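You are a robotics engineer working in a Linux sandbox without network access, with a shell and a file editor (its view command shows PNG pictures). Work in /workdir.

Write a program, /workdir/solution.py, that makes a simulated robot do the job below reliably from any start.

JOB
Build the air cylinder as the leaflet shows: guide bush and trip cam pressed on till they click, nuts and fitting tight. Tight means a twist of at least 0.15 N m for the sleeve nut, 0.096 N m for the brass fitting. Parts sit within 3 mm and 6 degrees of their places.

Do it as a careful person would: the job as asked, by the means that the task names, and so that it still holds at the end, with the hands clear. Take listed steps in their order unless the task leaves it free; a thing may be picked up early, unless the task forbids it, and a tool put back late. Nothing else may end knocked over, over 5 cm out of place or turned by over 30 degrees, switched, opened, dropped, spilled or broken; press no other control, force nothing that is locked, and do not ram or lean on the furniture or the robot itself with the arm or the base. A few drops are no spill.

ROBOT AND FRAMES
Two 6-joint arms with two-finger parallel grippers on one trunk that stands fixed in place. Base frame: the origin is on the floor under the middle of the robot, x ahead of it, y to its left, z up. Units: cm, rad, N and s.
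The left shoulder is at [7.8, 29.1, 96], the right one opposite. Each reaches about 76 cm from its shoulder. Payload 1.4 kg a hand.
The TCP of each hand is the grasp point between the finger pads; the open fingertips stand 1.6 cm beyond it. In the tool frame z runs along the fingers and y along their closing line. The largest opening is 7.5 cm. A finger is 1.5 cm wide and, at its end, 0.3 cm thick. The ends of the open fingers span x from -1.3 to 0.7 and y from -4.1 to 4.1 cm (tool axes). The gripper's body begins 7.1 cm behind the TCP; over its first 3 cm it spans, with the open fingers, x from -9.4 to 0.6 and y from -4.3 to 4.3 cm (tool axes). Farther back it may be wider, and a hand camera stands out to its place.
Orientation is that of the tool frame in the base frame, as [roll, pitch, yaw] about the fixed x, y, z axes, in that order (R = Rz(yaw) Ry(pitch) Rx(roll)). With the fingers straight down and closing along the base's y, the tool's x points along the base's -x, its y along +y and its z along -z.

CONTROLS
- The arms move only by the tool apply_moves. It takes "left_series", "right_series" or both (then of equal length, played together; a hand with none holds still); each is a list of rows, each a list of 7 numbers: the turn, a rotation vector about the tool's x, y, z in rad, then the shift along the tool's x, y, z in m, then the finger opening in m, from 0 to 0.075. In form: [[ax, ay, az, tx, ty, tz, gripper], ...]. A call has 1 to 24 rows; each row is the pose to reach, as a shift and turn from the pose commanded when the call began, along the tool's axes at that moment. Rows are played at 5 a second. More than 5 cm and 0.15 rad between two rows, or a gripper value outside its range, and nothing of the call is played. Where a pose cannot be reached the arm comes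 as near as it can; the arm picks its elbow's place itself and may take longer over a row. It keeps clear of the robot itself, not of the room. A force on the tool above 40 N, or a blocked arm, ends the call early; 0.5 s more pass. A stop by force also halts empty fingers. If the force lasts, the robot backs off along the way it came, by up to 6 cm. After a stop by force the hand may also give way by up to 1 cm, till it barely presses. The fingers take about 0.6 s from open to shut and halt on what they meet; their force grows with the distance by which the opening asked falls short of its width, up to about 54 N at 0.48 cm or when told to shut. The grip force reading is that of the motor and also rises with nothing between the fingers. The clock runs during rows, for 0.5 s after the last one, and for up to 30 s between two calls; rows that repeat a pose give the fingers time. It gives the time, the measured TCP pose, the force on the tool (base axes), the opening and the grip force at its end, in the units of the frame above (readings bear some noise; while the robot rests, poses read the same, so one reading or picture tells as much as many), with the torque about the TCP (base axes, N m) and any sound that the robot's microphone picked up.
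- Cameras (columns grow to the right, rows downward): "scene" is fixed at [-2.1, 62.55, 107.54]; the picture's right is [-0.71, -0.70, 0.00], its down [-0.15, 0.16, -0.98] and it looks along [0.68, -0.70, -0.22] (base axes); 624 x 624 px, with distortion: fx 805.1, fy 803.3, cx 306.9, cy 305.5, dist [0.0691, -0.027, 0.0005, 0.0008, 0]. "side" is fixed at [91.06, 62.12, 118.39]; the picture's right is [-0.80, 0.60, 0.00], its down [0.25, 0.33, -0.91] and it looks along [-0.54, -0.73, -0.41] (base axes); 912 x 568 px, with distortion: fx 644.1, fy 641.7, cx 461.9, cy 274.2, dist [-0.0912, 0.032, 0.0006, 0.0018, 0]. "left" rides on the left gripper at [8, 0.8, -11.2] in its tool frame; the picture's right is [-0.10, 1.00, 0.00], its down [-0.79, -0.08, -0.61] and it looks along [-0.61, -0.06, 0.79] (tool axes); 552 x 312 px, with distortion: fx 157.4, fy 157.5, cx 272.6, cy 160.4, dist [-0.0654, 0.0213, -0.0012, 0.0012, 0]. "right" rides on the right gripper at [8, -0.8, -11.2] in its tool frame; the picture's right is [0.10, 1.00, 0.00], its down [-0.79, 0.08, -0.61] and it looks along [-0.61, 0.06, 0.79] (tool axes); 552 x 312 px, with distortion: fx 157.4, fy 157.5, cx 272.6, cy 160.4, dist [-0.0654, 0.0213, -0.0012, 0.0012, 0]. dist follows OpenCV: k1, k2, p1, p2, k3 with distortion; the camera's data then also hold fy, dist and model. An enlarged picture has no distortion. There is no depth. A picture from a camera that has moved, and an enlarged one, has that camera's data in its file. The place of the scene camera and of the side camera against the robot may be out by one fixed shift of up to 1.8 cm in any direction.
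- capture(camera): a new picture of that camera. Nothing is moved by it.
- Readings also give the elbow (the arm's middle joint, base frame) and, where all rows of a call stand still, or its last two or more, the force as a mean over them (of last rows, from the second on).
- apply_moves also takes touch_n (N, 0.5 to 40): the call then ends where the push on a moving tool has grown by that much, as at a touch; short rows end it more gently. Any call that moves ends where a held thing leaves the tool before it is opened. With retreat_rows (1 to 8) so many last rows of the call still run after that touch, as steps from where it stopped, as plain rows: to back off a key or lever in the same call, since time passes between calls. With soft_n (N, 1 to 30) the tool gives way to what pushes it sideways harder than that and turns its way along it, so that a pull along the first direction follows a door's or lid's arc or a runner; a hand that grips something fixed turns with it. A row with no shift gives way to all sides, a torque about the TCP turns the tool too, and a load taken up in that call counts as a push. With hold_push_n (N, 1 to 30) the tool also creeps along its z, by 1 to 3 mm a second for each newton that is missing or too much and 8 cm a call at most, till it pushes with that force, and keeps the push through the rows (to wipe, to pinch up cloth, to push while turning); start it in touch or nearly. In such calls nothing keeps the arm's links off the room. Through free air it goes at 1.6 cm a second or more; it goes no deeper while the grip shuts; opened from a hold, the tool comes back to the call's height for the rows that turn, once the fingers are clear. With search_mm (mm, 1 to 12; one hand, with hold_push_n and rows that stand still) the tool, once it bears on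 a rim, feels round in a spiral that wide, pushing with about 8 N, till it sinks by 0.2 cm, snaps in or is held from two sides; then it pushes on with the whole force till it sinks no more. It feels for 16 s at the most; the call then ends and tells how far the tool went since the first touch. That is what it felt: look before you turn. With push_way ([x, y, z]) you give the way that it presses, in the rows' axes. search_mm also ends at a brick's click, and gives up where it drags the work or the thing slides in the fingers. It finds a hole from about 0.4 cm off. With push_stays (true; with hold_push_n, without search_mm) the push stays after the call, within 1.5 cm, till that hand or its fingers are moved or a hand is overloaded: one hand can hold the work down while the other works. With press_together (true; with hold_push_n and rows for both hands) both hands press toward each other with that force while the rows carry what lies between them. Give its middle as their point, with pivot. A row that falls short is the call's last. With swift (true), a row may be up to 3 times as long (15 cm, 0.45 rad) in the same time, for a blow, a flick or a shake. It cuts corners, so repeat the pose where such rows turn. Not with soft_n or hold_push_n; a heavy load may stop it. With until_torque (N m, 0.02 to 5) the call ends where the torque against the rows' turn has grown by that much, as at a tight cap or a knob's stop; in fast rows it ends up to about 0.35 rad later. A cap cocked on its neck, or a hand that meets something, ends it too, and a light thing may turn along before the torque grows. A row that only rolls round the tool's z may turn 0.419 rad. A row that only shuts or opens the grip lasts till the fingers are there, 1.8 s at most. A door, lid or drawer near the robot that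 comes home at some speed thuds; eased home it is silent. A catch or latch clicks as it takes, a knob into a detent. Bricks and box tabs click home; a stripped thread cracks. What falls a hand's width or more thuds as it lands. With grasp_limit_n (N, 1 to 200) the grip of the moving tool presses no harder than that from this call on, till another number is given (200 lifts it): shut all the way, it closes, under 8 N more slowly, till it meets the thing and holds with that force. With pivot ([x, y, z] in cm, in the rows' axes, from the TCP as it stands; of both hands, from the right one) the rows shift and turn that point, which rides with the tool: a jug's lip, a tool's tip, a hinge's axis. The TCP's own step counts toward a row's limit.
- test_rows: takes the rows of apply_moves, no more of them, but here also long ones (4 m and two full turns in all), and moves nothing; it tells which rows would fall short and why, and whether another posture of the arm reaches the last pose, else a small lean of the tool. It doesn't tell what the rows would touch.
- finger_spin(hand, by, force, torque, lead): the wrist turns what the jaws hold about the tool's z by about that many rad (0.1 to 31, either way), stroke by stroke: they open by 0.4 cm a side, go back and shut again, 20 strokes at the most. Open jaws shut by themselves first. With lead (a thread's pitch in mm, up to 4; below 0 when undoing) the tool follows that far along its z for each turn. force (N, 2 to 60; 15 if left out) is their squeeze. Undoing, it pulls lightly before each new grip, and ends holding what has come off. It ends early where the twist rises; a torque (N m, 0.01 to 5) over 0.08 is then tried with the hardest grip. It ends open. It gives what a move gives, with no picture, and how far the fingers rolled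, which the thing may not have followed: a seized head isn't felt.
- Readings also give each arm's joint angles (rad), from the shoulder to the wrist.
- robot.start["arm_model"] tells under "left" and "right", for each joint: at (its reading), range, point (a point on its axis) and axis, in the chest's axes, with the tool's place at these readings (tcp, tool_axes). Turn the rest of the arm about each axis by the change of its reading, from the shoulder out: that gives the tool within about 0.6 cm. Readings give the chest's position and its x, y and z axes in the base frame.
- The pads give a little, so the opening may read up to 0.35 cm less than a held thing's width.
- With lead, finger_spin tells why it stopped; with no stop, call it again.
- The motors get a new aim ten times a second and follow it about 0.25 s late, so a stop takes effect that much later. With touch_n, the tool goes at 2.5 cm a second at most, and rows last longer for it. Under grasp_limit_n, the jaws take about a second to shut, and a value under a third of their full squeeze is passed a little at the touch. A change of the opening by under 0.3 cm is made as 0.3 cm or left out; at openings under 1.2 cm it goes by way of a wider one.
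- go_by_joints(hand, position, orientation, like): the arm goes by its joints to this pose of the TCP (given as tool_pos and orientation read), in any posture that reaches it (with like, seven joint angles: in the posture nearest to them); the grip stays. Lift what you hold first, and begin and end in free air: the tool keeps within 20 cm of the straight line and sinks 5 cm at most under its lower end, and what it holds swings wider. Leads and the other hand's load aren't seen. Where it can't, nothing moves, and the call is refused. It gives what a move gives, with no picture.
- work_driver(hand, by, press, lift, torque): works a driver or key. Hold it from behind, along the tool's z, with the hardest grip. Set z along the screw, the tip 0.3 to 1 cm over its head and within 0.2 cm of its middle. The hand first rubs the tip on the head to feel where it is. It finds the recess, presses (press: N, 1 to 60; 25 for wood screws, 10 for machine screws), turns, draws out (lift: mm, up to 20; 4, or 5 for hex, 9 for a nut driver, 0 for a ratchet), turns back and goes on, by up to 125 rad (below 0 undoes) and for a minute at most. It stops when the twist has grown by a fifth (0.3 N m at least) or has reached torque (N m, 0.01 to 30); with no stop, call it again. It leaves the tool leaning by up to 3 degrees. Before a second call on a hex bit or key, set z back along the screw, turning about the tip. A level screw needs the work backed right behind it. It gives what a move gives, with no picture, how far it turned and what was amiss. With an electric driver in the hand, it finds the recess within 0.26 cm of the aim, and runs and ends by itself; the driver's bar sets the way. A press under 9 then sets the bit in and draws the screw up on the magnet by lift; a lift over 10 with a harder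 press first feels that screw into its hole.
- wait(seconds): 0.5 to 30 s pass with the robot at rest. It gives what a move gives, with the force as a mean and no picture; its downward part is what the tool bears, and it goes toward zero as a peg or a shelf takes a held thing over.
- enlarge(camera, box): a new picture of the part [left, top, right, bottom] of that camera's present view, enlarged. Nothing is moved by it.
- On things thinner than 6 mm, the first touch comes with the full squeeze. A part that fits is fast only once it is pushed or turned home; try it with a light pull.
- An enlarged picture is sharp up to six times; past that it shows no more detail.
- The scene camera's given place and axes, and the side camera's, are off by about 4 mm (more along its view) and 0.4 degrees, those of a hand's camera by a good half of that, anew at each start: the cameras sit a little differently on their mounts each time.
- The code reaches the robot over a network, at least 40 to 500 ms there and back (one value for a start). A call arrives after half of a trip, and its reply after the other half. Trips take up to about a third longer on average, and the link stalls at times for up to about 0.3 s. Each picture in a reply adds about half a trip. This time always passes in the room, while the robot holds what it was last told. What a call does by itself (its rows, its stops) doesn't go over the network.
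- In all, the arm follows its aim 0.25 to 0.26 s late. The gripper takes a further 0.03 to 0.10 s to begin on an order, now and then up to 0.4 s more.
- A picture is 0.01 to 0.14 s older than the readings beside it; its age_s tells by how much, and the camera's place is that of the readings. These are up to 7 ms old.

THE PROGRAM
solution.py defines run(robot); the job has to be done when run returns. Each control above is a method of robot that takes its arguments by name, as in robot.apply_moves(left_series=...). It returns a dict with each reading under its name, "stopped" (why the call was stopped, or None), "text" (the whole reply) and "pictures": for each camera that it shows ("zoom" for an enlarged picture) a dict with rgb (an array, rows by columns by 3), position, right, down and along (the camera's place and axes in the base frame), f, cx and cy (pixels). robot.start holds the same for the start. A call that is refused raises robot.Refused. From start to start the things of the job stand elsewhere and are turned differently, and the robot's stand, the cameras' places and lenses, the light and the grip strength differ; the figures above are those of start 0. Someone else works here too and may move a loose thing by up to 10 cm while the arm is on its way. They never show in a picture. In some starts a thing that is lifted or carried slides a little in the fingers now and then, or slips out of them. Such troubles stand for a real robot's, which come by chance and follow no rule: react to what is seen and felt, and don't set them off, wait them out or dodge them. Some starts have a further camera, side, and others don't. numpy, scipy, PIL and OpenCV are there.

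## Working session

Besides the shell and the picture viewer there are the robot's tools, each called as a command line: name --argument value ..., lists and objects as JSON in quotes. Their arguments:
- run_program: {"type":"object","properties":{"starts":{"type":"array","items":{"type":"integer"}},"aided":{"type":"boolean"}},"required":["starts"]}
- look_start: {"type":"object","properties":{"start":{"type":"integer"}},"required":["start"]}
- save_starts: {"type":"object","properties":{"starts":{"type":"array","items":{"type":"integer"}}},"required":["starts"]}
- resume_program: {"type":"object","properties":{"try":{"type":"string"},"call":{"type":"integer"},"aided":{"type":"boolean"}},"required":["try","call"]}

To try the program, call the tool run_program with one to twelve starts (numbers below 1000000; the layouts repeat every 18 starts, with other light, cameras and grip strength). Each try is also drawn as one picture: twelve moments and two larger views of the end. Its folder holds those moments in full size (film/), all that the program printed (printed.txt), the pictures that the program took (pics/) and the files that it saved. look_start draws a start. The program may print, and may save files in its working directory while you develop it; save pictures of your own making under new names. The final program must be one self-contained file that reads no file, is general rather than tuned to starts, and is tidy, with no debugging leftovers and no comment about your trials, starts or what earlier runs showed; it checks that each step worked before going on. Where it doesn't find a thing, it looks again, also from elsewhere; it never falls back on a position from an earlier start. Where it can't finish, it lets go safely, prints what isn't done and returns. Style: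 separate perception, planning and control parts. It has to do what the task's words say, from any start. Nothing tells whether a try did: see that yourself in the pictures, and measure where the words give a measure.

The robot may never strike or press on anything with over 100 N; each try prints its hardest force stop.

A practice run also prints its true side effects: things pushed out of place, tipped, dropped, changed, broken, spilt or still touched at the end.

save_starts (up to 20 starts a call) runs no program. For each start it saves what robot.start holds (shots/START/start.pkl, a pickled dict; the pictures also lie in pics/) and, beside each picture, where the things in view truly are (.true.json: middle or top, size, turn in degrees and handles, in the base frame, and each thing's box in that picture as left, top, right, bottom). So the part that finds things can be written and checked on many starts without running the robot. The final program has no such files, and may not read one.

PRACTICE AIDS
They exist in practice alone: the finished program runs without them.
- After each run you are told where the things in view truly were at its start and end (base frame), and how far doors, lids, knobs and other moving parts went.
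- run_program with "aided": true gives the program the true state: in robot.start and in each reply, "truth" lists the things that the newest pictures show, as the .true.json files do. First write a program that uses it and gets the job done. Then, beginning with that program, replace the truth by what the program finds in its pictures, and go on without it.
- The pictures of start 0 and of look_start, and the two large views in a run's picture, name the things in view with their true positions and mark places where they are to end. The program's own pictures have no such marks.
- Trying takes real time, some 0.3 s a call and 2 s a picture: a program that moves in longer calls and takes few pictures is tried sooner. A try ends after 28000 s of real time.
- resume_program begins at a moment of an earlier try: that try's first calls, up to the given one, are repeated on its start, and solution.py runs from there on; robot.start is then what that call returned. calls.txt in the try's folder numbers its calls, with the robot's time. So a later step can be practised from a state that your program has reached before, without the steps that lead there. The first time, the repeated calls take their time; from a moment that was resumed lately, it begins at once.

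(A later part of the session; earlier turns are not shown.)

```bash
cd /workdir && cat src/00_head.py src/20_kit.py src/25_parts.py src/27_hand.py src/28_job.py src/39_scene.py
```

```text
"""Builds the tie-rod air cylinder of the leaflet.

Lengths are in cm and angles in rad. Unless a name says otherwise, poses are 4 x 4 matrices in
the kit frame: its origin is on the mat under the cylinder's axis, z points up, and the air
port lies toward -y.
"""
import contextlib
import copy
import functools
import itertools

import cv2
import numpy as np
from scipy.ndimage import gaussian_filter1d
from scipy.sparse.csgraph import dijkstra
from scipy.spatial import ConvexHull
from scipy.spatial.transform import Rotation


# =============================================================================================
# The kit: dimensions of the mat, the fixture and the parts
# =============================================================================================

MAT_X, MAT_Y, TABLE_Z, TABLE_FRONT = (-20.0, 13.0), (-28.0, 28.0), -0.8, -23.8
WASHER_PEGS, PEG_TOP = [(-12.5, y) for y in (7.8, 2.6, -2.6, -7.8)], 0.9
BUSH_HOLDER, FITTING_HOLDER = (-13.5, 22.5), (1.5, -15.0)
PRINTED_CIRCLES = ([(7, 22.5, 2.145), (5, 15, 1.475), (-2.5, 22.5, 2.47), (*BUSH_HOLDER, 1.42),
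                    (-14, 15, 1.872), (*FITTING_HOLDER, 1.365), (1.5, -22, 1.475)]
                   + [(x, y, 1.365) for x in (-6.5, -13.5) for y in (-15, -22)]
                   + [(x, y, 1.075) for x, y in WASHER_PEGS])
PRINTED_SQUARE, PRINT_Z, PRINT_WIDTH = (-5.0, 15.0, 3.172), 0.02, 0.11
TIE_RODS = [(x, y) for x in (2.2, -2.2) for y in (2.2, -2.2)]
PLATE, TIE_ROD_TOP, BLOCK_TOP, RECESS_FLOOR = (4.7, 9.1, 1.42), 14.7, 3.8, 3.2
PORT, PORT_TOP = (0.0, -6.4), 3.14


def printed_pattern():
    pattern = Shape()
    pattern.rims = [(x, y, r, PRINT_Z) for x, y, r in PRINTED_CIRCLES]
    x, y, half = PRINTED_SQUARE
    corners = [(x + a * half, y + b * half, PRINT_Z) for a, b in ((-1, -1), (1, -1), (1, 1), (-1, 1))]
    pattern.lines = [(corners[i], corners[i - 1]) for i in range(4)]
    return pattern


def fixture_shape():
    """The base with its tie rods, and the pegs and holders that stand on the mat."""
    shape = Shape().add_box((-4.7, 4.7), (-9.1, 9.1), (0, 1.42), edges=False)
    shape.add_box((-2.9, 2.9), (-2.9, 2.9), (1.42, BLOCK_TOP), bevel=0.1).add_rims([(2.39, BLOCK_TOP)])
    shape.add_box((-1.4, 1.4), (-7.8, -2.9), (1.42, PORT_TOP)).add_rims([(0.56, PORT_TOP)], PORT)
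    for at in TIE_RODS:
        shape.add_round([(0.29, BLOCK_TOP), (0.29, TIE_ROD_TOP - 0.14), (0.17, TIE_ROD_TOP)], at, sides=10)
    for x, y in itertools.product((-1, 1), repeat=2):
        shape.add_box(sorted((3.4 * x, 5.7 * x)), sorted((7.9 * y, 10.1 * y)), (0, 1.0), edges=False)
    for at in WASHER_PEGS:
        shape.add_round([(0.56, 0), (0.56, PEG_TOP)], at, sides=10)
        shape.add_round([(0.29, PEG_TOP), (0.29, 1.55)], at, edges=False, sides=6)
    shape.add_round([(1.15, 0), (1.15, 1.0)], BUSH_HOLDER)
    shape.add_round([(1.05, 0), (1.05, 0.75)], FITTING_HOLDER)
    return shape


def tray_shape():
    """The tray with its heap of cloths; the origin is at the middle of the wall that faces the mat."""
    tray = Shape().add_box((-22.6, 22.6), (0, 30), (TABLE_Z, 5.2), edges=False)
    tray.add_hull([(x, y, 5.2) for x in (-22, 22) for y in (2.5, 29)] + [(x, y, 15) for x in (-18, 18) for y in (10, 25)])
    tray.lines = [((-20, y, 5.2), (20, y, 5.2)) for y in (0, 30)] + [((x, 3, 5.2), (x, 27, 5.2)) for x in (-22.6, 22.6)]
    return tray


def leaflet_shape():
    """The leaflet on its stand; the origin is at the middle of its lower edge."""
    corners = [(0, -21, -0.5), (0, 21, -0.5), (14.5, 21, 25.7), (14.5, -21, 25.7)]
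    leaflet = Shape().add_hull(corners + [(x, y, TABLE_Z) for x in (0, 17) for y in (-21, 21)])
    leaflet.lines = [(corners[i], corners[i - 1]) for i in range(4)]
    return leaflet


PATTERN, FIXTURE, TRAY, LEAFLET = printed_pattern(), fixture_shape(), tray_shape(), leaflet_shape()
MAT = Shape().add_box(MAT_X, MAT_Y, (TABLE_Z, 0))
TABLE = Shape().add_box((TABLE_FRONT, 45), (-65, 68), (-4, TABLE_Z), edges=False)
SHIRTS = Shape().add_box((-22, 15), (-61, -30), (TABLE_Z, 3.6), edges=False)
TRUNK = Shape().add_box((-7, 16.3), (-43, 43), (79.4, 85.7)).add_box((-6, 5), (-5, 5), (85.7, 170), edges=False)


GREY = np.array([0.38, 0.19, 0.42])


class Kind:
    """One sort of part, as it sits in the cylinder: z points up and the origin is at half its height.

    tint holds the ranges of its colour, as tint_of gives it. solids are profiles of (radius, height
    over the foot), and rims are further circles to be seen on it. band (low, high, width) is where
    it is gripped, with a force of squeeze. rests are the tilts from upright at which it lies still
    on a flat top. A reversible part fits either way up.
    """

    SPINS = np.radians(np.arange(0, 360, 15))

    def __init__(self, name, tint, solids, rims, band, rests, squeeze, reversible=False, plate=None, slender=False,
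                 clarity=0.55, leans=np.arange(-180, 180, 10)):
        self.name, self.tint, self.rests = name, np.array(tint, np.float32), rests
        self.squeeze, self.reversible, self.round, self.clarity = squeeze, reversible, plate is None, clarity
        self.grey = bool(((self.tint[:, 0] < GREY) & (GREY < self.tint[:, 1] + 0.1)).all())
        self.height = solids[-1][-1][1]
        half = self.height / 2
        self.band, self.width = (band[0] - half, band[1] - half), band[2]
        self.knob = plate and (plate - half, half, 2 * solids[0][0][0])
        self.leans = np.radians(leans)
        self.spins = self.SPINS if self.round else self.SPINS[::6]
        self.shape = Shape().add_rims([(r, z - half) for r, z in rims])
        for profile in solids:
            self.shape.add_round([(r, z - half) for r, z in profile])
        if plate:
            self.shape.add_box((-self.width / 2, self.width / 2), (-self.width / 2, self.width / 2),
                               (-half, plate - half), bevel=0.1)
            for at in TIE_RODS:
                self.shape.add_rims([(0.41, plate - half), (0.35, -half)], at)
        self.corners = np.vstack([hull.corners for hull in self.shape.hulls])
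        self.radius = float(np.linalg.norm(self.corners, axis=1).max())
        self.clouds = [(cloud(self.shape.skin(0.35)), 0.0)]
        self.heart, self.bulk = np.zeros(3), self.shape
        if slender:
            self.heart, self.bulk = Z_AXIS * (0.6 - half), Shape()
            for profile in solids[:2]:
                self.bulk.add_round([(r, z - 0.6) for r, z in profile])
        probes = np.random.default_rng(0).uniform(-1, 1, (6000, 3)) * (np.abs(self.corners).max(0) + 1.2)
        depth = self.bulk.distance(probes)
        self.core = probes[depth < -0.1][:60] + self.heart
        self.shell = probes[(depth > 0.5) & (depth < 1.1)][:60] + self.heart

    def standing(self, x, y, foot):
        return frame((x, y, foot + self.height / 2))


UPRIGHT, FLAT, INVERTED = 0.0, np.pi / 2, np.pi
ANY, BRASS = (-9, 9), ((0.15, 0.75), (-9, -0.3), (-9, 9))
RING = Kind("buffer ring", ((0.74, 1.4), (-1.6, -0.3), ANY), [[(1.5, 0), (1.6, 0.1), (1.6, 0.9), (1.5, 1.0)]],
            [(0.75, 1.0), (0.75, 0)], (0.1, 0.9, 3.2), (UPRIGHT,), 5, reversible=True,
            leans=np.arange(-90, 90, 2.5))
BARREL = Kind("barrel", ((0.08, 0.33), (0.11, 0.28), (-0.45, 0.45)), [[(2.2, 0), (2.2, 8.4)]],
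              [(1.97, 8.4), (1.97, 0)], (0.1, 8.3, 4.4), (UPRIGHT, FLAT), 15, reversible=True, clarity=0.41)
PISTON = Kind("piston", ((0.08, 0.44), (0.11, 0.26), ANY),
              [[(1.85, 0), (1.85, 0.3), (1.85, 0.9), (1.85, 1.2)], [(0.825, 1.2), (0.825, 1.7)],
               [(0.58, 1.7), (0.58, 12.22), (0.4, 12.4)]], [], (4.0, 12.2, 1.16), (UPRIGHT, FLAT + 0.115), 30,
              slender=True)
SPRING = Kind("spring", ((0.6, 9), (-0.15, 0.3), ANY), [[(1.2, 0), (1.2, 5.9)]], [], (0.1, 5.8, 2.4),
              (UPRIGHT, FLAT), 10, reversible=True, clarity=0.48)
CAP = Kind("front cap", ((-0.5, 0.1), (0.45, 1.0), ANY), [[(1.3, 2.0), (1.3, 3.2)]], [(0.93, 3.2), (0.83, 0)],
           (0, 1.9, 5.8), (UPRIGHT, FLAT), 25, plate=2.0)
BUSH = Kind("guide bush", BRASS, [[(0.78, 0), (0.78, 1.0)], [(1.15, 1.0), (1.15, 1.9)]], [(0.65, 1.9), (0.65, 0)],
            (1.0, 1.9, 2.3), (UPRIGHT, FLAT, INVERTED), 20)
WASHER = Kind("washer", ((0.3, 0.45), (0.12, 0.24), (0.4, 9)), [[(0.8, 0), (0.8, 0.4)]], [(0.36, 0.4), (0.36, 0)],
              (0, 0.4, 1.6), (UPRIGHT,), 15, reversible=True)
NUT = Kind("sleeve nut", ((0.13, 0.46), (0.05, 0.28), (-9, -0.3)), [[(0.7, 0), (0.7, 1.8)], [(1.1, 1.8), (1.1, 3.0)]],
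           [(0.43, 0), (0.33, 3.0)], (1.8, 3.0, 2.2), (UPRIGHT, FLAT, INVERTED), 20)
CAM = Kind("trip cam", ((0.44, 0.66), (-9, -0.55), (-0.3, 9)), [[(1.2, 0), (1.2, 1.6), (0.7, 2.4)]], [(0.75, 0)],
           (0, 1.6, 2.4), (UPRIGHT, FLAT), 20)
FITTING = Kind("brass fitting", BRASS, [[(0.45, 0), (0.45, 0.7)], [(0.9, 0.7), (0.9, 2.3)], [(0.75, 2.3), (0.75, 3.0)],
                                        [(0.7, 3.0), (0.7, 3.3)]], [], (0.7, 2.3, 1.8), (UPRIGHT, FLAT, INVERTED), 20)


# The hand in its tool frame. A finger's section is (z, back x, front x, inner y, outer y), with y
# counted outward from the pad.
FINGER_SECTIONS = [(1.6, -0.6, 0.49, 0.0, 0.29), (0.0, -2.03, 0.5, 0.01, 0.57), (-1.12, -3.04, 0.5, 0.09, 0.77),
                   (-2.3, -4.09, 0.5, 0.15, 1.26), (-3.7, -5.9, 0.55, 0.22, 2.0), (-4.9, -9.3, 0.6, 0.28, 2.65),
                   (-6.7, -9.3, 0.6, 0.3, 2.7)]
FINGERTIP, FULL_OPENING = 1.6, 7.5


def finger_shape(side):
    """A finger, with the edges that make its outline for the hand's own camera."""
    finger = Shape()
    levels = [[(back, side * inner, z), (front, side * outer, z), (front, side * inner, z), (back, side * outer, z)]
              for z, back, front, inner, outer in FINGER_SECTIONS]
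    for low, high in zip(levels, levels[1:]):
        finger.add_hull(low + high)
    finger.lines = [(low[i], high[i]) for low, high in zip(levels[:3], levels[1:]) for i in (0, 1)]
    finger.lines += [(levels[0][2], levels[0][0]), (levels[0][2], levels[0][1])]
    return finger


def palm_shape():
    palm = Shape().add_box((-9.4, 0.6), (-4.3, 4.3), (-8.4, -6.2), edges=False)
    palm.add_box((-9.3, -7.0), (-1.5, 1.5), (-10.8, -8.4), edges=False)
    return palm.add_round([(2.9, -19.2), (2.9, -8.4)], (-4.4, 0), edges=False, sides=10)


def camera_arm_shape(offset):
    """The hand's camera on its stalk, offset along the closing line."""
    stalk = Shape().add_box((-1.5, 7.5), sorted((-0.5 * offset, 1.7 * offset)), (-12.9, -11.7), edges=False)
    return stalk.add_hull([(x, offset + y, z) for y in (-1.3, 1.3)
                           for x, z in ((8.1, -13.8), (10.3, -12.2), (9.1, -10.4), (7.0, -11.9))])


FINGERS, PALM = {side: finger_shape(side) for side in (-1, 1)}, palm_shape()


def finger_bodies(pose, opening):
    return [(finger, pose @ frame((0, side * opening / 2, 0))) for side, finger in FINGERS.items()]


class Place:
    """Where a part belongs in the cylinder.

    foot is the height of its lower end there. On its way down that end first meets something at the
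    height mouth (a part of the kind guide, or the fixture), and below caught it can no longer miss.
    Let go from up to drop higher, it comes to rest travel above its place; from there it is screwed
    to a twist (N m) or else pressed till it clicks. slack is how far off it may be seen: sideways,
    in height and in tilt.
    """

    def __init__(self, kind, at, foot, mouth, guide=None, caught=None, drop=0.0, travel=0.0, twist=None,
                 slack=(0.25, 0.2, 0.1)):
        self.kind, self.mouth, self.guide = kind, mouth, guide
        self.drop, self.travel, self.twist = drop, travel, twist
        self.pose, self.rest = kind.standing(*at, foot), kind.standing(*at, foot + travel)
        self.depth = mouth - foot - travel
        self.caught = self.depth - (min(0.35, self.depth / 2) if caught is None else mouth - caught)
        self.slack = np.array(slack)

    def misfit(self, pose):
        """How far a pose is from those in which the part rests or sits here, in units of the slack."""
        shift = pose[:3, 3] - self.pose[:3, 3]
        tilt = np.arccos(np.clip(abs(pose[2, 2]) if self.kind.reversible else pose[2, 2], -1, 1))
        return max(np.array([norm(shift[:2]), max(shift[2] - self.travel, -shift[2]), tilt]) / self.slack)


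AXIS, CAP_TOP, PISTON_TOP, PITCH = (0.0, 0.0), 13.2, 16.6, 0.1
PLACES = [Place(RING, AXIS, RECESS_FLOOR, BLOCK_TOP, drop=3.6),
          Place(BARREL, AXIS, RECESS_FLOOR, BLOCK_TOP, drop=2.9, slack=(0.3, 0.25, 0.06)),
          Place(PISTON, AXIS, 4.2, 11.6, guide=BARREL, slack=(0.45, 0.3, 0.07)),
          Place(SPRING, AXIS, 5.6, PISTON_TOP, guide=PISTON, drop=3.6, slack=(0.9, 0.8, 0.4)),
          Place(CAP, AXIS, 11.2, PISTON_TOP, caught=TIE_ROD_TOP - 0.4, drop=0.3, slack=(0.25, 0.25, 0.06)),
          Place(BUSH, AXIS, 13.42, PISTON_TOP, guide=PISTON, travel=0.1, slack=(0.25, 0.3, 0.12)),
          *[Place(WASHER, at, CAP_TOP, TIE_ROD_TOP, drop=0.6, slack=(0.25, 0.25, 0.2)) for at in TIE_RODS],
          *[Place(NUT, at, 13.57, TIE_ROD_TOP, travel=0.63, twist=0.15, slack=(0.3, 0.22, 0.14)) for at in TIE_RODS],
          Place(CAM, AXIS, 15.6, PISTON_TOP, guide=BUSH, travel=0.1, slack=(0.3, 0.3, 0.12)),
          Place(FITTING, PORT, 2.5, PORT_TOP, travel=0.3, twist=0.096, slack=(0.3, 0.22, 0.14))]


# =============================================================================================
# Perception: what is known of the scene
# =============================================================================================

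class Part:
    """One part of the kit. Its pose is None while it is held or lost, its place None while it is loose.

    An inspected pose was seen from close by, a doubted one was not borne out, and a fast part is pressed
    or screwed on. It is counted how often the part was dropped, not seen where it should be, searched
    for in vain and let go in its place.
    """

    def __init__(self, kind, pose=None):
        self.kind, self.pose, self.place = kind, pose, None
        self.inspected = self.doubted = self.fast = False
        self.losses = self.misses = self.vain_searches = self.insertions = 0


class Scene:
    """The things round the robot."""

    SEARCH_ORDER = (RING, SPRING, CAP, CAM, FITTING, BUSH, NUT, BARREL, PISTON, WASHER)

    def __init__(self):
        self.room = [(FIXTURE, np.eye(4)), (SHIRTS, np.eye(4))]
        pegs = iter(WASHER_PEGS)
        self.parts = [Part(place.kind, WASHER.standing(*next(pegs), PEG_TOP) if place.kind is WASHER else None)
                      for place in PLACES]

    def loose(self):
        return [part for part in self.parts if part.place is None]

    def needs_search(self):
        return any(part.doubted or (part.pose is None and part.vain_searches < 2) for part in self.loose())

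    def part_in(self, place):
        return next((part for part in self.parts if part.place is place), None)

    def bodies(self, *without):
        return self.room + [(part.kind.shape, part.pose) for part in self.parts
                            if part.pose is not None and part not in without]

    def landmarks_and_occluders(self):
        landmarks = [(part.kind.shape, part.pose) for part in self.parts if part.place and part.kind in (CAP, BARREL)]
        known = [FIXTURE, *(shape for shape, _ in landmarks)]
        return dict(landmarks=landmarks, occluders=[body for body in self.bodies() if body[0] not in known])

    def guide_to(self, place):
        return next((part for part in self.parts if part.kind is place.guide), None)

    def guide_offset(self, place):
        """How far the top of the part that guides another one to a place is off the cylinder's axis."""
        guide = self.guide_to(place)
        if not guide:
            return np.zeros(3)
        top = transform(guide.pose, Z_AXIS * np.copysign(guide.kind.height / 2, guide.pose[2, 2]))
        return np.clip(top, -0.3, 0.3) * [1, 1, 0]

    def update(self, views):
        """Checks the loose parts against views of the whole table, and finds those that are lost or have moved."""
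        def in_doubt(part):
            if part.doubted or part.pose is None:
                return True
            fit, merit = refit(part.kind, part.pose, views, self.bodies(part), 0.2, 0.08)
            note("check", part.kind.name, "merit %.2f n %d" % (merit, fit.expected), fit.pose[:3, 3])
            return merit < 0.5 and fit.expected > 40

        doubted = list(filter(in_doubt, self.loose()))
        finder = PartFinder(views, self.bodies(*doubted))
        for kind in sorted({part.kind for part in doubted}, key=self.SEARCH_ORDER.index):
            parts = [part for part in doubted if part.kind is kind]
            poses = finder.find(kind, len(parts))
            if len(poses) < len(parts) and any(part.losses or part.insertions for part in parts):
                poses += PartFinder(views, finder.bodies, perched=True).find(kind, len(parts) - len(poses))
            poses += [part.pose for part in parts if part.pose is not None
                      and all(norm(part.pose[:3, 3] - pose[:3, 3]) > 1.5 for pose in poses)]
            for part, pose in zip(parts, itertools.chain(poses, itertools.repeat(None))):
                part.pose, part.inspected, part.doubted = pose, False, False
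                part.vain_searches = part.vain_searches + 1 if pose is None else 0
```

```bash
cd /workdir && cat src/70_arm.py src/75_eyes.py src/80_survey.py
```

```text
# =============================================================================================
# Control: the arms
# =============================================================================================

class Setback(Exception):
    """A step did not go as planned."""


class Arm:
    """Moves one arm, and knows from its readings where it is.

    held is the Part in its fingers, held_pose that part's pose in the tool frame, and good_grip tells
    whether it may be put in like that. stop tells why the last move ended early, and shunned lists
    the poses of the tool in which something has failed.
    """

    ROWS_PER_CALL = 22

    def __init__(self, rig, side, kit_origin):
        start = rig.robot.start
        self.rig, self.side = rig, side
        self.chain = Chain(start["arm_model"][side], np.array(start["chest position"], float))
        self.kinematics = Kinematics(self.chain, kit_origin)
        self.command, self.asked_opening, self.trim = self.read_pose, self.opening, np.zeros(6)
        self.mount = inverse(self.read_pose) @ camera_pose(start["pictures"][side])
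        self.body = ArmBody(self.kinematics, np.copysign(0.8, self.chain.base[1]))
        self.held, self.held_pose, self.good_grip = None, np.eye(4), True
        self.stop, self.shunned = "", []

    def reading(self, name):
        return self.rig.readings[f"{self.side}_{name}"]

    @property
    def read_pose(self):
        return frame(self.reading("tool_pos"), Rotation.from_euler("xyz", self.reading("orientation")).as_matrix())

    @property
    def angles(self):
        return self.chain.angles(self.read_pose)

    @property
    def pose(self):
        return self.kinematics.pose(self.angles)

    @property
    def opening(self):
        return self.reading("grip_width")

    @property
    def load(self):
        return placed(self.held_pose, self.held.kind.clouds) if self.held else []

    def bodies(self):
        return self.body.hand_bodies(self.pose, self.opening) + self.body.limb_bodies(self.angles)

    def play(self, commands, openings=None, **options):
        """Plays commanded poses of the base frame. Tells whether all were played."""
        openings = [self.asked_opening] * len(commands) if openings is None else openings
        for first in range(0, len(commands), self.ROWS_PER_CALL):
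            batch, start = list(zip(commands, openings))[first:first + self.ROWS_PER_CALL], self.command
            steps = [(inverse(start) @ command, opening) for command, opening in batch]
            rows = [[*rotation_vector(step[:3, :3]), *step[:3, 3] / 100, opening / 100] for step, opening in steps]
            reply = self.rig.call("apply_moves", **{f"{self.side}_series": np.array(rows).tolist()}, **options)
            self.command, self.asked_opening = batch[-1]
            self.stop = reply["stopped"] or next((key for key in reply if "out of reach" in key), "")
            if "row's line" in self.stop:
                self.command = min(line_of_poses(start, self.command, 0.02, 0.1),
                                   key=lambda pose: norm(pose[:3, 3] - self.reading("tool_pos")))
            elif self.stop:
                self.command, self.trim = self.read_pose, np.zeros(6)
            self.check_load()
            if self.stop:
                return False
        return True

    def check_load(self):
        part = self.held
        if part and "left the tool" in self.stop:
            self.rig.call("wait", seconds=1.5)
        if part and self.opening < 0.2:
            self.held, part.losses = None, part.losses + 1
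            raise Setback(f"the {part.kind.name} slipped out of the fingers")

    def command_for(self, pose):
        angles = self.kinematics.angles(pose)
        if self.chain.leeway(angles) < -0.05:
            raise Setback(f"the {self.side} arm cannot reach there")
        return self.chain.pose(angles + self.trim)

    def sweep(self, corners):
        """Goes through the corners of a way in joint space, easing in and out of each leg."""
        commands = []
        for a, b in zip(corners, corners[1:]):
            poses = [self.chain.pose(angles) for angles in np.linspace(a, b, 9)]
            steps = np.array([difference(p, q) for p, q in zip(poses, poses[1:])])
            rows = 8 * max(np.linalg.norm(steps[:, :3], axis=1).max() / 4.0,
                           np.linalg.norm(steps[:, 3:], axis=1).max() / 0.135, np.abs(b - a).max() / 8 / 0.2)
            speeds = np.minimum(1, 0.45 * np.minimum(np.arange(1, rows + 3), np.arange(1, rows + 3)[::-1]))
            shares = np.cumsum(speeds) / speeds.sum() if rows > 0.4 else [1.0]
            commands += [self.chain.pose(a + (b - a) * share) for share in shares]
        return self.play(commands)

    def travel(self, goal_angles, obstacles):
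        """Takes the arm through free air to a posture."""
        load, width = self.load, self.opening
        corners = PathFinder(lambda angles: obstacles.clearance(self.body.clouds(angles, width, load), 5.0, -1.0),
                             self.chain.low + 0.06, self.chain.high - 0.06, self.angles, goal_angles).path()
        if corners is None:
            raise Setback(f"no free way for the {self.side} arm")
        self.trim = np.zeros(6)
        if not self.sweep([self.chain.angles(self.command), *corners[1:]]):
            raise Setback(f"the {self.side} arm was stopped on its way")
        lag = difference(self.read_pose, self.command)
        note("travel", self.side, len(corners), "q", self.angles, "lag", lag)
        if norm(lag[:3]) > 0.3 or norm(lag[3:]) > 0.015:
            self.command = self.read_pose

    def commands_through(self, goals, step, turn_step):
        """Commands that take the tool in straight lines through poses of the kit frame."""
        corners = [self.command, *map(self.command_for, goals)]
        return [pose for a, b in zip(corners, corners[1:]) for pose in line_of_poses(a, b, step, turn_step)]

    def glide(self, *goals, step=1.0, turn_step=0.1, **options):
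        return self.play(self.commands_through(goals, step, turn_step), **options)

    def settle(self, goal, tolerance, point=(0, 0, 0)):
        """Trims the command till a point of the tool frame is within tolerance (along x, y and z) of
        where it is with the tool at the goal. Each try comes from above, so that the joints' friction
        acts as it will on the way down."""
        for gain in (0.8, 0.6, 0.6, 0.5, 0.5):
            miss = transform(goal, point) - transform(self.pose, point)
            note("settle", self.side, miss)
            if norm(miss / tolerance) < 1:
                break
            self.trim += self.kinematics.angles(shifted(goal, gain * miss)) - self.kinematics.angles(goal)
            if not self.glide(*(shifted(goal, Z_AXIS * rise) for rise in (0.5, 0.5, 0.25, 0))):
                break

    def open(self, opening):
        if abs(opening - self.asked_opening) > 0.05:
            self.play([self.command], [min(opening, FULL_OPENING)])

    def shut(self, squeeze, width, way=(), opening=0.0, **options):
        """Grips, after going a way of commands at an opening. Tells whether the fingers met about a width."""
        self.play([*way, (way or [self.command])[-1]], [opening] * len(way) + [0], grasp_limit_n=squeeze, **options)
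        if self.opening > width + 0.15:
            self.play([self.command] * 3, [0] * 3)
        note("grip", "width %.2f of %.2f" % (self.opening, width), "force", self.reading("gripper_force"))
        return -0.5 < self.opening - width < 0.7


class Rig:
    """The robot with its two arms, its latest readings and the number of clicks it has heard."""

    def __init__(self, robot, kit_origin):
        self.robot, self.readings, self.clicks = robot, dict(robot.start), 0
        self.arms = [Arm(self, side, kit_origin) for side in ("left", "right")]

    def call(self, control, **arguments):
        try:
            reply = getattr(self.robot, control)(**arguments)
        except self.robot.Refused as refusal:
            raise Setback(f"{control} was refused: {refusal}") from refusal
        self.readings.update(reply)
        self.clicks += any(sound in str(reply.get("heard")) for sound in ("snap", "click"))
        trace_call(self, control, arguments, reply)
        return reply

    def other(self, arm):
        return self.arms[1 - self.arms.index(arm)]

    def holder(self):
        return next((arm for arm in self.arms if arm.held), None)


# =============================================================================================
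# Control: taking pictures
# =============================================================================================

def box_around(view, points):
    """The smallest sharp enlargement of a view that holds the points."""
    pixels = view.project(points)
    low, high = pixels.min(0), pixels.max(0)
    half = view.size * np.clip(((high - low) / view.size).max(), 1 / 6, 1) / 2
    middle = np.clip((low + high) / 2, half, view.size - half)
    return np.r_[middle - half, middle + half]


def tiles(view, points, zoom, most):
    """A few enlargements that together hold most of the points that a view shows."""
    pixels = view.project(points[~hidden_by(view.blockers, points, view.eye)])
    pixels, half = pixels[view.shows(pixels)], view.size / zoom / 2
    middles, boxes = np.clip(pixels, half, view.size - half), []
    while len(boxes) < most and len(pixels) > 0.04 * len(points):
        holds = (np.abs(pixels - middles[:, None]) < 0.94 * half).all(2)
        best = int(np.argmax(holds.sum(1)))
        boxes.append(np.r_[middles[best] - half, middles[best] + half])
        pixels = pixels[~holds[best]]
    return boxes


class Eyes:
    """Takes pictures and gives them as views posed in the kit frame."""

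    GOOD_SHARE = 0.42

    def __init__(self, rig, scene):
        self.rig, self.scene, self.fixed = rig, scene, {}

    def capture(self, camera):
        return self.rig.call("capture", camera=camera)["pictures"][camera]

    def enlarged_picture(self, camera, box):
        return self.rig.call("enlarge", camera=camera, box=[int(round(edge)) for edge in box])["pictures"]["zoom"]

    def enlarge(self, view, box):
        return View(view.camera, self.enlarged_picture(view.camera, box), view.pose, view.blockers)

    def robot_bodies(self):
        return [body for arm in self.rig.arms for body in arm.bodies()]

    def calibrate_mount(self, arm):
        """Finds how the hand's camera sits against the fingers."""
        layout, pictures, openings = View(arm.side, self.rig.robot.start["pictures"][arm.side], arm.mount), [], []
        for opening in (FULL_OPENING, 5.0, 2.0):
            arm.open(opening)
            half = arm.opening / 2 + 1.2
            box = box_around(layout, [(0, side * half, z) for side in (-1, 1) for z in (-2, 2.6)])
            pictures.append(self.enlarged_picture(arm.side, box))
            openings.append(arm.opening)
        arm.mount = fit_mount(pictures, openings, arm.mount).pose

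    def find_pose(self, views, information, doubt, **bodies):
        """Fits the camera of views; where it may be far off, from several first guesses."""
        guess = views[0].pose
        if doubt > 1.6:
            fits = []
            for shift in ((0, 0, 0), (2, 0, 0), (-2, 0, 0), (0, 2, 0), (0, -2, 0)):
                views[0].pose = shifted(guess, shift)
                aimed = aim_at_mat(views[0], 0.12) if bodies.get("carried") else views[0].pose
                fits.append(fit_camera(views[:1], aimed, information, narrowing(2.0, 0.15), **bodies))
                if sum(fit.share > max(0.55, fits[-1].share - 0.02) for fit in fits) > 1:
                    break
            guess, doubt = max(fits, key=lambda fit: fit.share).pose, 0.4
        return fit_camera(views, guess, information, narrowing(doubt, 0.07), **bodies)

    def from_hand(self, arm, choose_boxes):
        """Views of a hand's camera: the whole picture first, then the enlargements that
        choose_boxes(view) asks for. The arm's kinematics learn from them."""
        picture = self.capture(arm.side)
        angles, camera = arm.angles, arm.pose @ arm.mount
        own = finger_bodies(np.eye(4), arm.opening) + [(PALM, np.eye(4))]
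        load = [(arm.held.kind.shape, arm.held_pose)] if arm.held else []
        others = self.rig.other(arm).bodies()
        wide = View(arm.side, picture, camera, others + [(shape, arm.pose @ place) for shape, place in own])
        views = [wide] + [self.enlarge(wide, box) for box in choose_boxes(wide)]

        lever = np.eye(6)
        lever[:3, 3:] = -cross_matrix(camera[:3, 3] - arm.pose[:3, 3])
        covariance = lever @ arm.kinematics.uncertainty(angles) @ lever.T
        doubt = 2.5 * Fit(camera, covariance, 0, 0).spread_at(camera[:3, 3] * [1, 1, 0] + 10 * camera[:3, 2] * [1, 1, 0])
        wide.blockers = others
        fit = self.find_pose(views, np.linalg.inv(covariance), doubt, **self.scene.landmarks_and_occluders(),
                             carried=[(shape, inverse(arm.mount) @ place) for shape, place in own + load])
        note("hand", arm.side, "doubt %.2f share %.2f found %d" % (doubt, fit.share, fit.found), difference(fit.pose, camera))
        if fit.share > self.GOOD_SHARE and fit.found > 40:
            back = np.linalg.inv(lever)
            arm.kinematics.learn(angles, fit.pose @ inverse(arm.mount), back @ fit.covariance @ back.T)
        tool = arm.kinematics.pose(angles)
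        for view in views:
            view.pose, view.blockers = tool @ arm.mount, others + [(shape, tool @ place) for shape, place in own]
        return views

    def overview(self, camera, kit_origin, area):
        """A fixed camera's views of an area; none while its pose cannot be found from them."""
        picture, known = self.capture(camera), self.fixed.get(camera)
        given = shifted(camera_pose(picture), -kit_origin)
        wide = View(camera, picture, known.pose if known else given, self.robot_bodies())
        views = [wide] + [self.enlarge(wide, box) for box in tiles(wide, area, 2.2, 3)]
        if not known:
            fit = self.find_pose(views, stiffness(2.5, 0.01), 3.0)
            note("fixed", camera, "share %.2f found %d" % (fit.share, fit.found), difference(fit.pose, given))
            if fit.share < self.GOOD_SHARE or fit.found < 150:
                return []
            for view in views:
                view.pose = fit.pose
            self.fixed[camera] = wide
        return views

    def from_fixed(self, points):
        """Enlarged views of points from those fixed cameras that see some of them."""
        views, blockers = [], self.robot_bodies()
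        for wide in self.fixed.values():
            wide.blockers = blockers
            if (wide.shows(wide.project(points)) & ~hidden_by(blockers, points, wide.eye)).mean() > 0.15:
                views.append(self.enlarge(wide, box_around(wide, points)))
        return views

    def on(self, arm, points):
        """Views of points, from an arm's hand and from the fixed cameras."""
        def choose_boxes(wide):
            return [box_around(wide, points)] if wide.shows(wide.project(points)).any() else []

        return self.from_hand(arm, choose_boxes) + self.from_fixed(points)


# =============================================================================================
# Control: looking over the table, and at single parts
# =============================================================================================

class Surveyor:
    """Takes the arms about the table, and keeps the scene up to date from their cameras."""

    AREA = grid(np.arange(-24, 22, 2), np.arange(-34, 35, 2))
    COLUMN = grid((-4, 0, 4), (-8, -4, 0, 4), range(2, 20, 3))
    OUTLOOKS = [((-12, 16, 0), (0.35, -0.1, -1)), ((0, 16, 0), (0.1, -0.6, -1)), ((6, 14, 0), (0.7, 0.1, -1))]

    def __init__(self, rig, eyes, scene, kit_origin):
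        self.rig, self.eyes, self.scene, self.kit_origin = rig, eyes, scene, kit_origin
        pictures = rig.robot.start["pictures"]
        self.cameras = [camera for camera in pictures if camera not in ("left", "right")]
        places = [np.array(pictures[camera]["position"]) - kit_origin for camera in self.cameras]
        watched = np.vstack([self.AREA[::3], grid(range(-6, 7, 2), range(-6, 7, 2), [15])])
        self.parking = {arm: parking_angles(arm.body, places, watched) for arm in rig.arms}
        table_things = Shape().add_box((-25, 30), (-50, 60), (-1, 15)).add_box((18, 40), (-25, 25), (-1, 28))
        trunk = Shape().add_box((-8, 17.5), (-45, 45), (78, 88)).add_box((-5, 5), (-5, 5), (80, 160))
        self.unexplored = [(table_things, np.eye(4)), (trunk, frame(-kit_origin))]
        self.uncalibrated, self.random = list(rig.arms), np.random.default_rng(0)

    def obstacles(self, arm):
        return Obstacles([*self.unexplored, (MAT, np.eye(4)), (TABLE, np.eye(4)), *self.scene.bodies(),
                          *self.rig.other(arm).bodies()])

    def go(self, arm, angles, opening=FULL_OPENING):
        """Takes an arm to a posture, with the other one parked; if it is empty, with an opening."""
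        self.park(self.rig.other(arm))
        obstacles = self.obstacles(arm)
        if not arm.held and abs(opening - arm.opening) > 0.15:
            if any(obstacles.clearance(arm.body.finger_clouds(arm.pose, width)) < 0.3
                   for width in np.linspace(arm.opening, opening, 6)):
                self.park(arm)
            arm.open(opening)
        arm.travel(angles, obstacles)

    def park(self, arm):
        if np.abs(arm.angles - self.parking[arm]).max() > 0.15:
            arm.travel(self.parking[arm], self.obstacles(arm))

    def look_from(self, arm, target, distance, direction, occluders=()):
        """Takes a hand's camera to where it sees a point along about a direction. Tells whether it could."""
        self.park(self.rig.other(arm))
        angles = viewpoint(arm.body, arm.mount, target, distance, direction, self.obstacles(arm), occluders)
        if angles is not None:
            self.go(arm, angles)
        return angles is not None

    def hand_views(self, arm, again):
        """Views of an arm's half of the table; when they are taken again, from other places and of the cylinder too."""
        mirror, views = np.array([1, np.sign(arm.chain.base[1]), 1]), []
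        for target, direction in self.OUTLOOKS:
            shift, turn = self.random.uniform(-1, 1, (2, 3)) * [[4, 4, 0], [0.25, 0.25, 0]] * again
            if self.look_from(arm, target * mirror + shift, 38, direction * mirror + turn):
                if arm in self.uncalibrated:
                    self.eyes.calibrate_mount(arm)
                    self.uncalibrated.remove(arm)
                    arm.open(FULL_OPENING)
                views += self.eyes.from_hand(arm, lambda wide: tiles(wide, self.AREA, 3, 4))
        if again and self.look_from(arm, Z_AXIS * 9, 28, (0.5, -0.6, -0.8) * mirror):
            views += self.eyes.from_hand(arm, lambda wide: [box_around(wide, self.COLUMN)])
        self.park(arm)
        return views

    def survey(self):
        """Looks over the whole table with all cameras."""
        views = [view for arm in self.rig.arms for view in self.hand_views(arm, again=not self.unexplored)]
        for camera in self.cameras:
            views += self.eyes.overview(camera, self.kit_origin, self.AREA)
        if self.unexplored:
            self.scene.room += find_room(views, self.kit_origin)
            self.unexplored = []
        else:
            views += self.eyes.from_fixed(self.COLUMN)
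        trace_survey(self, views)
        self.scene.update(views)


class Inspector:
    """Finds from close by how a part lies, or how it sits in the fingers."""

    def __init__(self, eyes, scene, surveyor):
        self.eyes, self.scene, self.surveyor = eyes, scene, surveyor

    @staticmethod
    def least_merit(part):
        """How clear a part's edges have to be; less so for one that has been hard to find."""
        return max(0.35, 0.58 - 0.06 * part.misses)

    @staticmethod
    def around(kind, poses, slack):
        return np.vstack([transform(pose, kind.corners + slack * unit(kind.corners)) for pose in poses])

    def look(self, arm, part, poses, shift=0.15, turn=0.06):
        """Looks for a part that should be near one of some poses, and notes where it is. Tells whether it was seen."""
        part.pose = poses[0]
        views = self.eyes.on(arm, self.around(part.kind, poses, 0.6 + 1.5 * shift))
        pose, merit = likeliest(part.kind, poses, views, self.scene.bodies(part), shift, turn)
        note("lying", part.kind.name, "merit %.2f" % merit, difference(pose, poses[0]), trace_truth(part.kind, pose))
        part.inspected = merit > self.least_merit(part)
        part.pose = pose if part.inspected else poses[0]
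        return part.inspected

    def look_again(self, arm, part, poses):
        """Looks for a part from elsewhere and in a wider round. If it isn't there, it has to be searched for."""
        centre = poses[0][:3, 3]
        way = centre - (arm.pose @ arm.mount)[:3, 3]
        direction = heading(np.arctan2(way[1], way[0]) - np.copysign(0.8, arm.chain.base[1])) * 0.7 - Z_AXIS
        self.surveyor.look_from(arm, centre, 20, direction, self.scene.bodies(part))
        if not self.look(arm, part, poses, 0.45, 0.2):
            part.doubted, part.misses = True, part.misses + 1
            raise Setback(f"the {part.kind.name} is not where it should be")

    def see_held(self, arm, place=None, shift=0.3, turn=0.1):
        """Finds how the held part sits in the fingers, and how the guide to a place stands. Tells whether it was seen."""
        part, guide = arm.held, place and self.scene.guide_to(place)
        points = self.around(part.kind, [arm.pose @ arm.held_pose], 0.8)
        if guide:
            points = np.vstack([points, circle_points(guide.kind.width / 2 + 0.6, 8) + Z_AXIS * (place.mouth - 1)])
        views, tool = self.eyes.on(arm, points), arm.pose
        for spreads in (((shift, 0.1, shift), (0.03, turn, 0.03)), ((0.6, 0.2, 0.6), 0.3)):
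            fit, merit = refit(part.kind, tool @ arm.held_pose, views, self.scene.bodies(), *spreads, tool[:3, :3])
            note("held", part.kind.name, "merit %.2f n %d" % (merit, fit.expected), difference(inverse(tool) @ fit.pose, arm.held_pose), trace_truth(part.kind, fit.pose))
            if merit > self.least_merit(part):
                arm.held_pose = inverse(tool) @ fit.pose
                break
        else:
            return False
        if guide:
            fit, merit = refit(guide.kind, guide.pose, views, [*self.scene.bodies(guide), (part.kind.shape, fit.pose)],
                               0.1, 0.015)
            note("guide", guide.kind.name, "merit %.2f n %d" % (merit, fit.expected), difference(fit.pose, guide.pose), trace_truth(guide.kind, fit.pose))
            guide.pose = fit.pose if merit > self.least_merit(guide) else guide.pose
        return True
```

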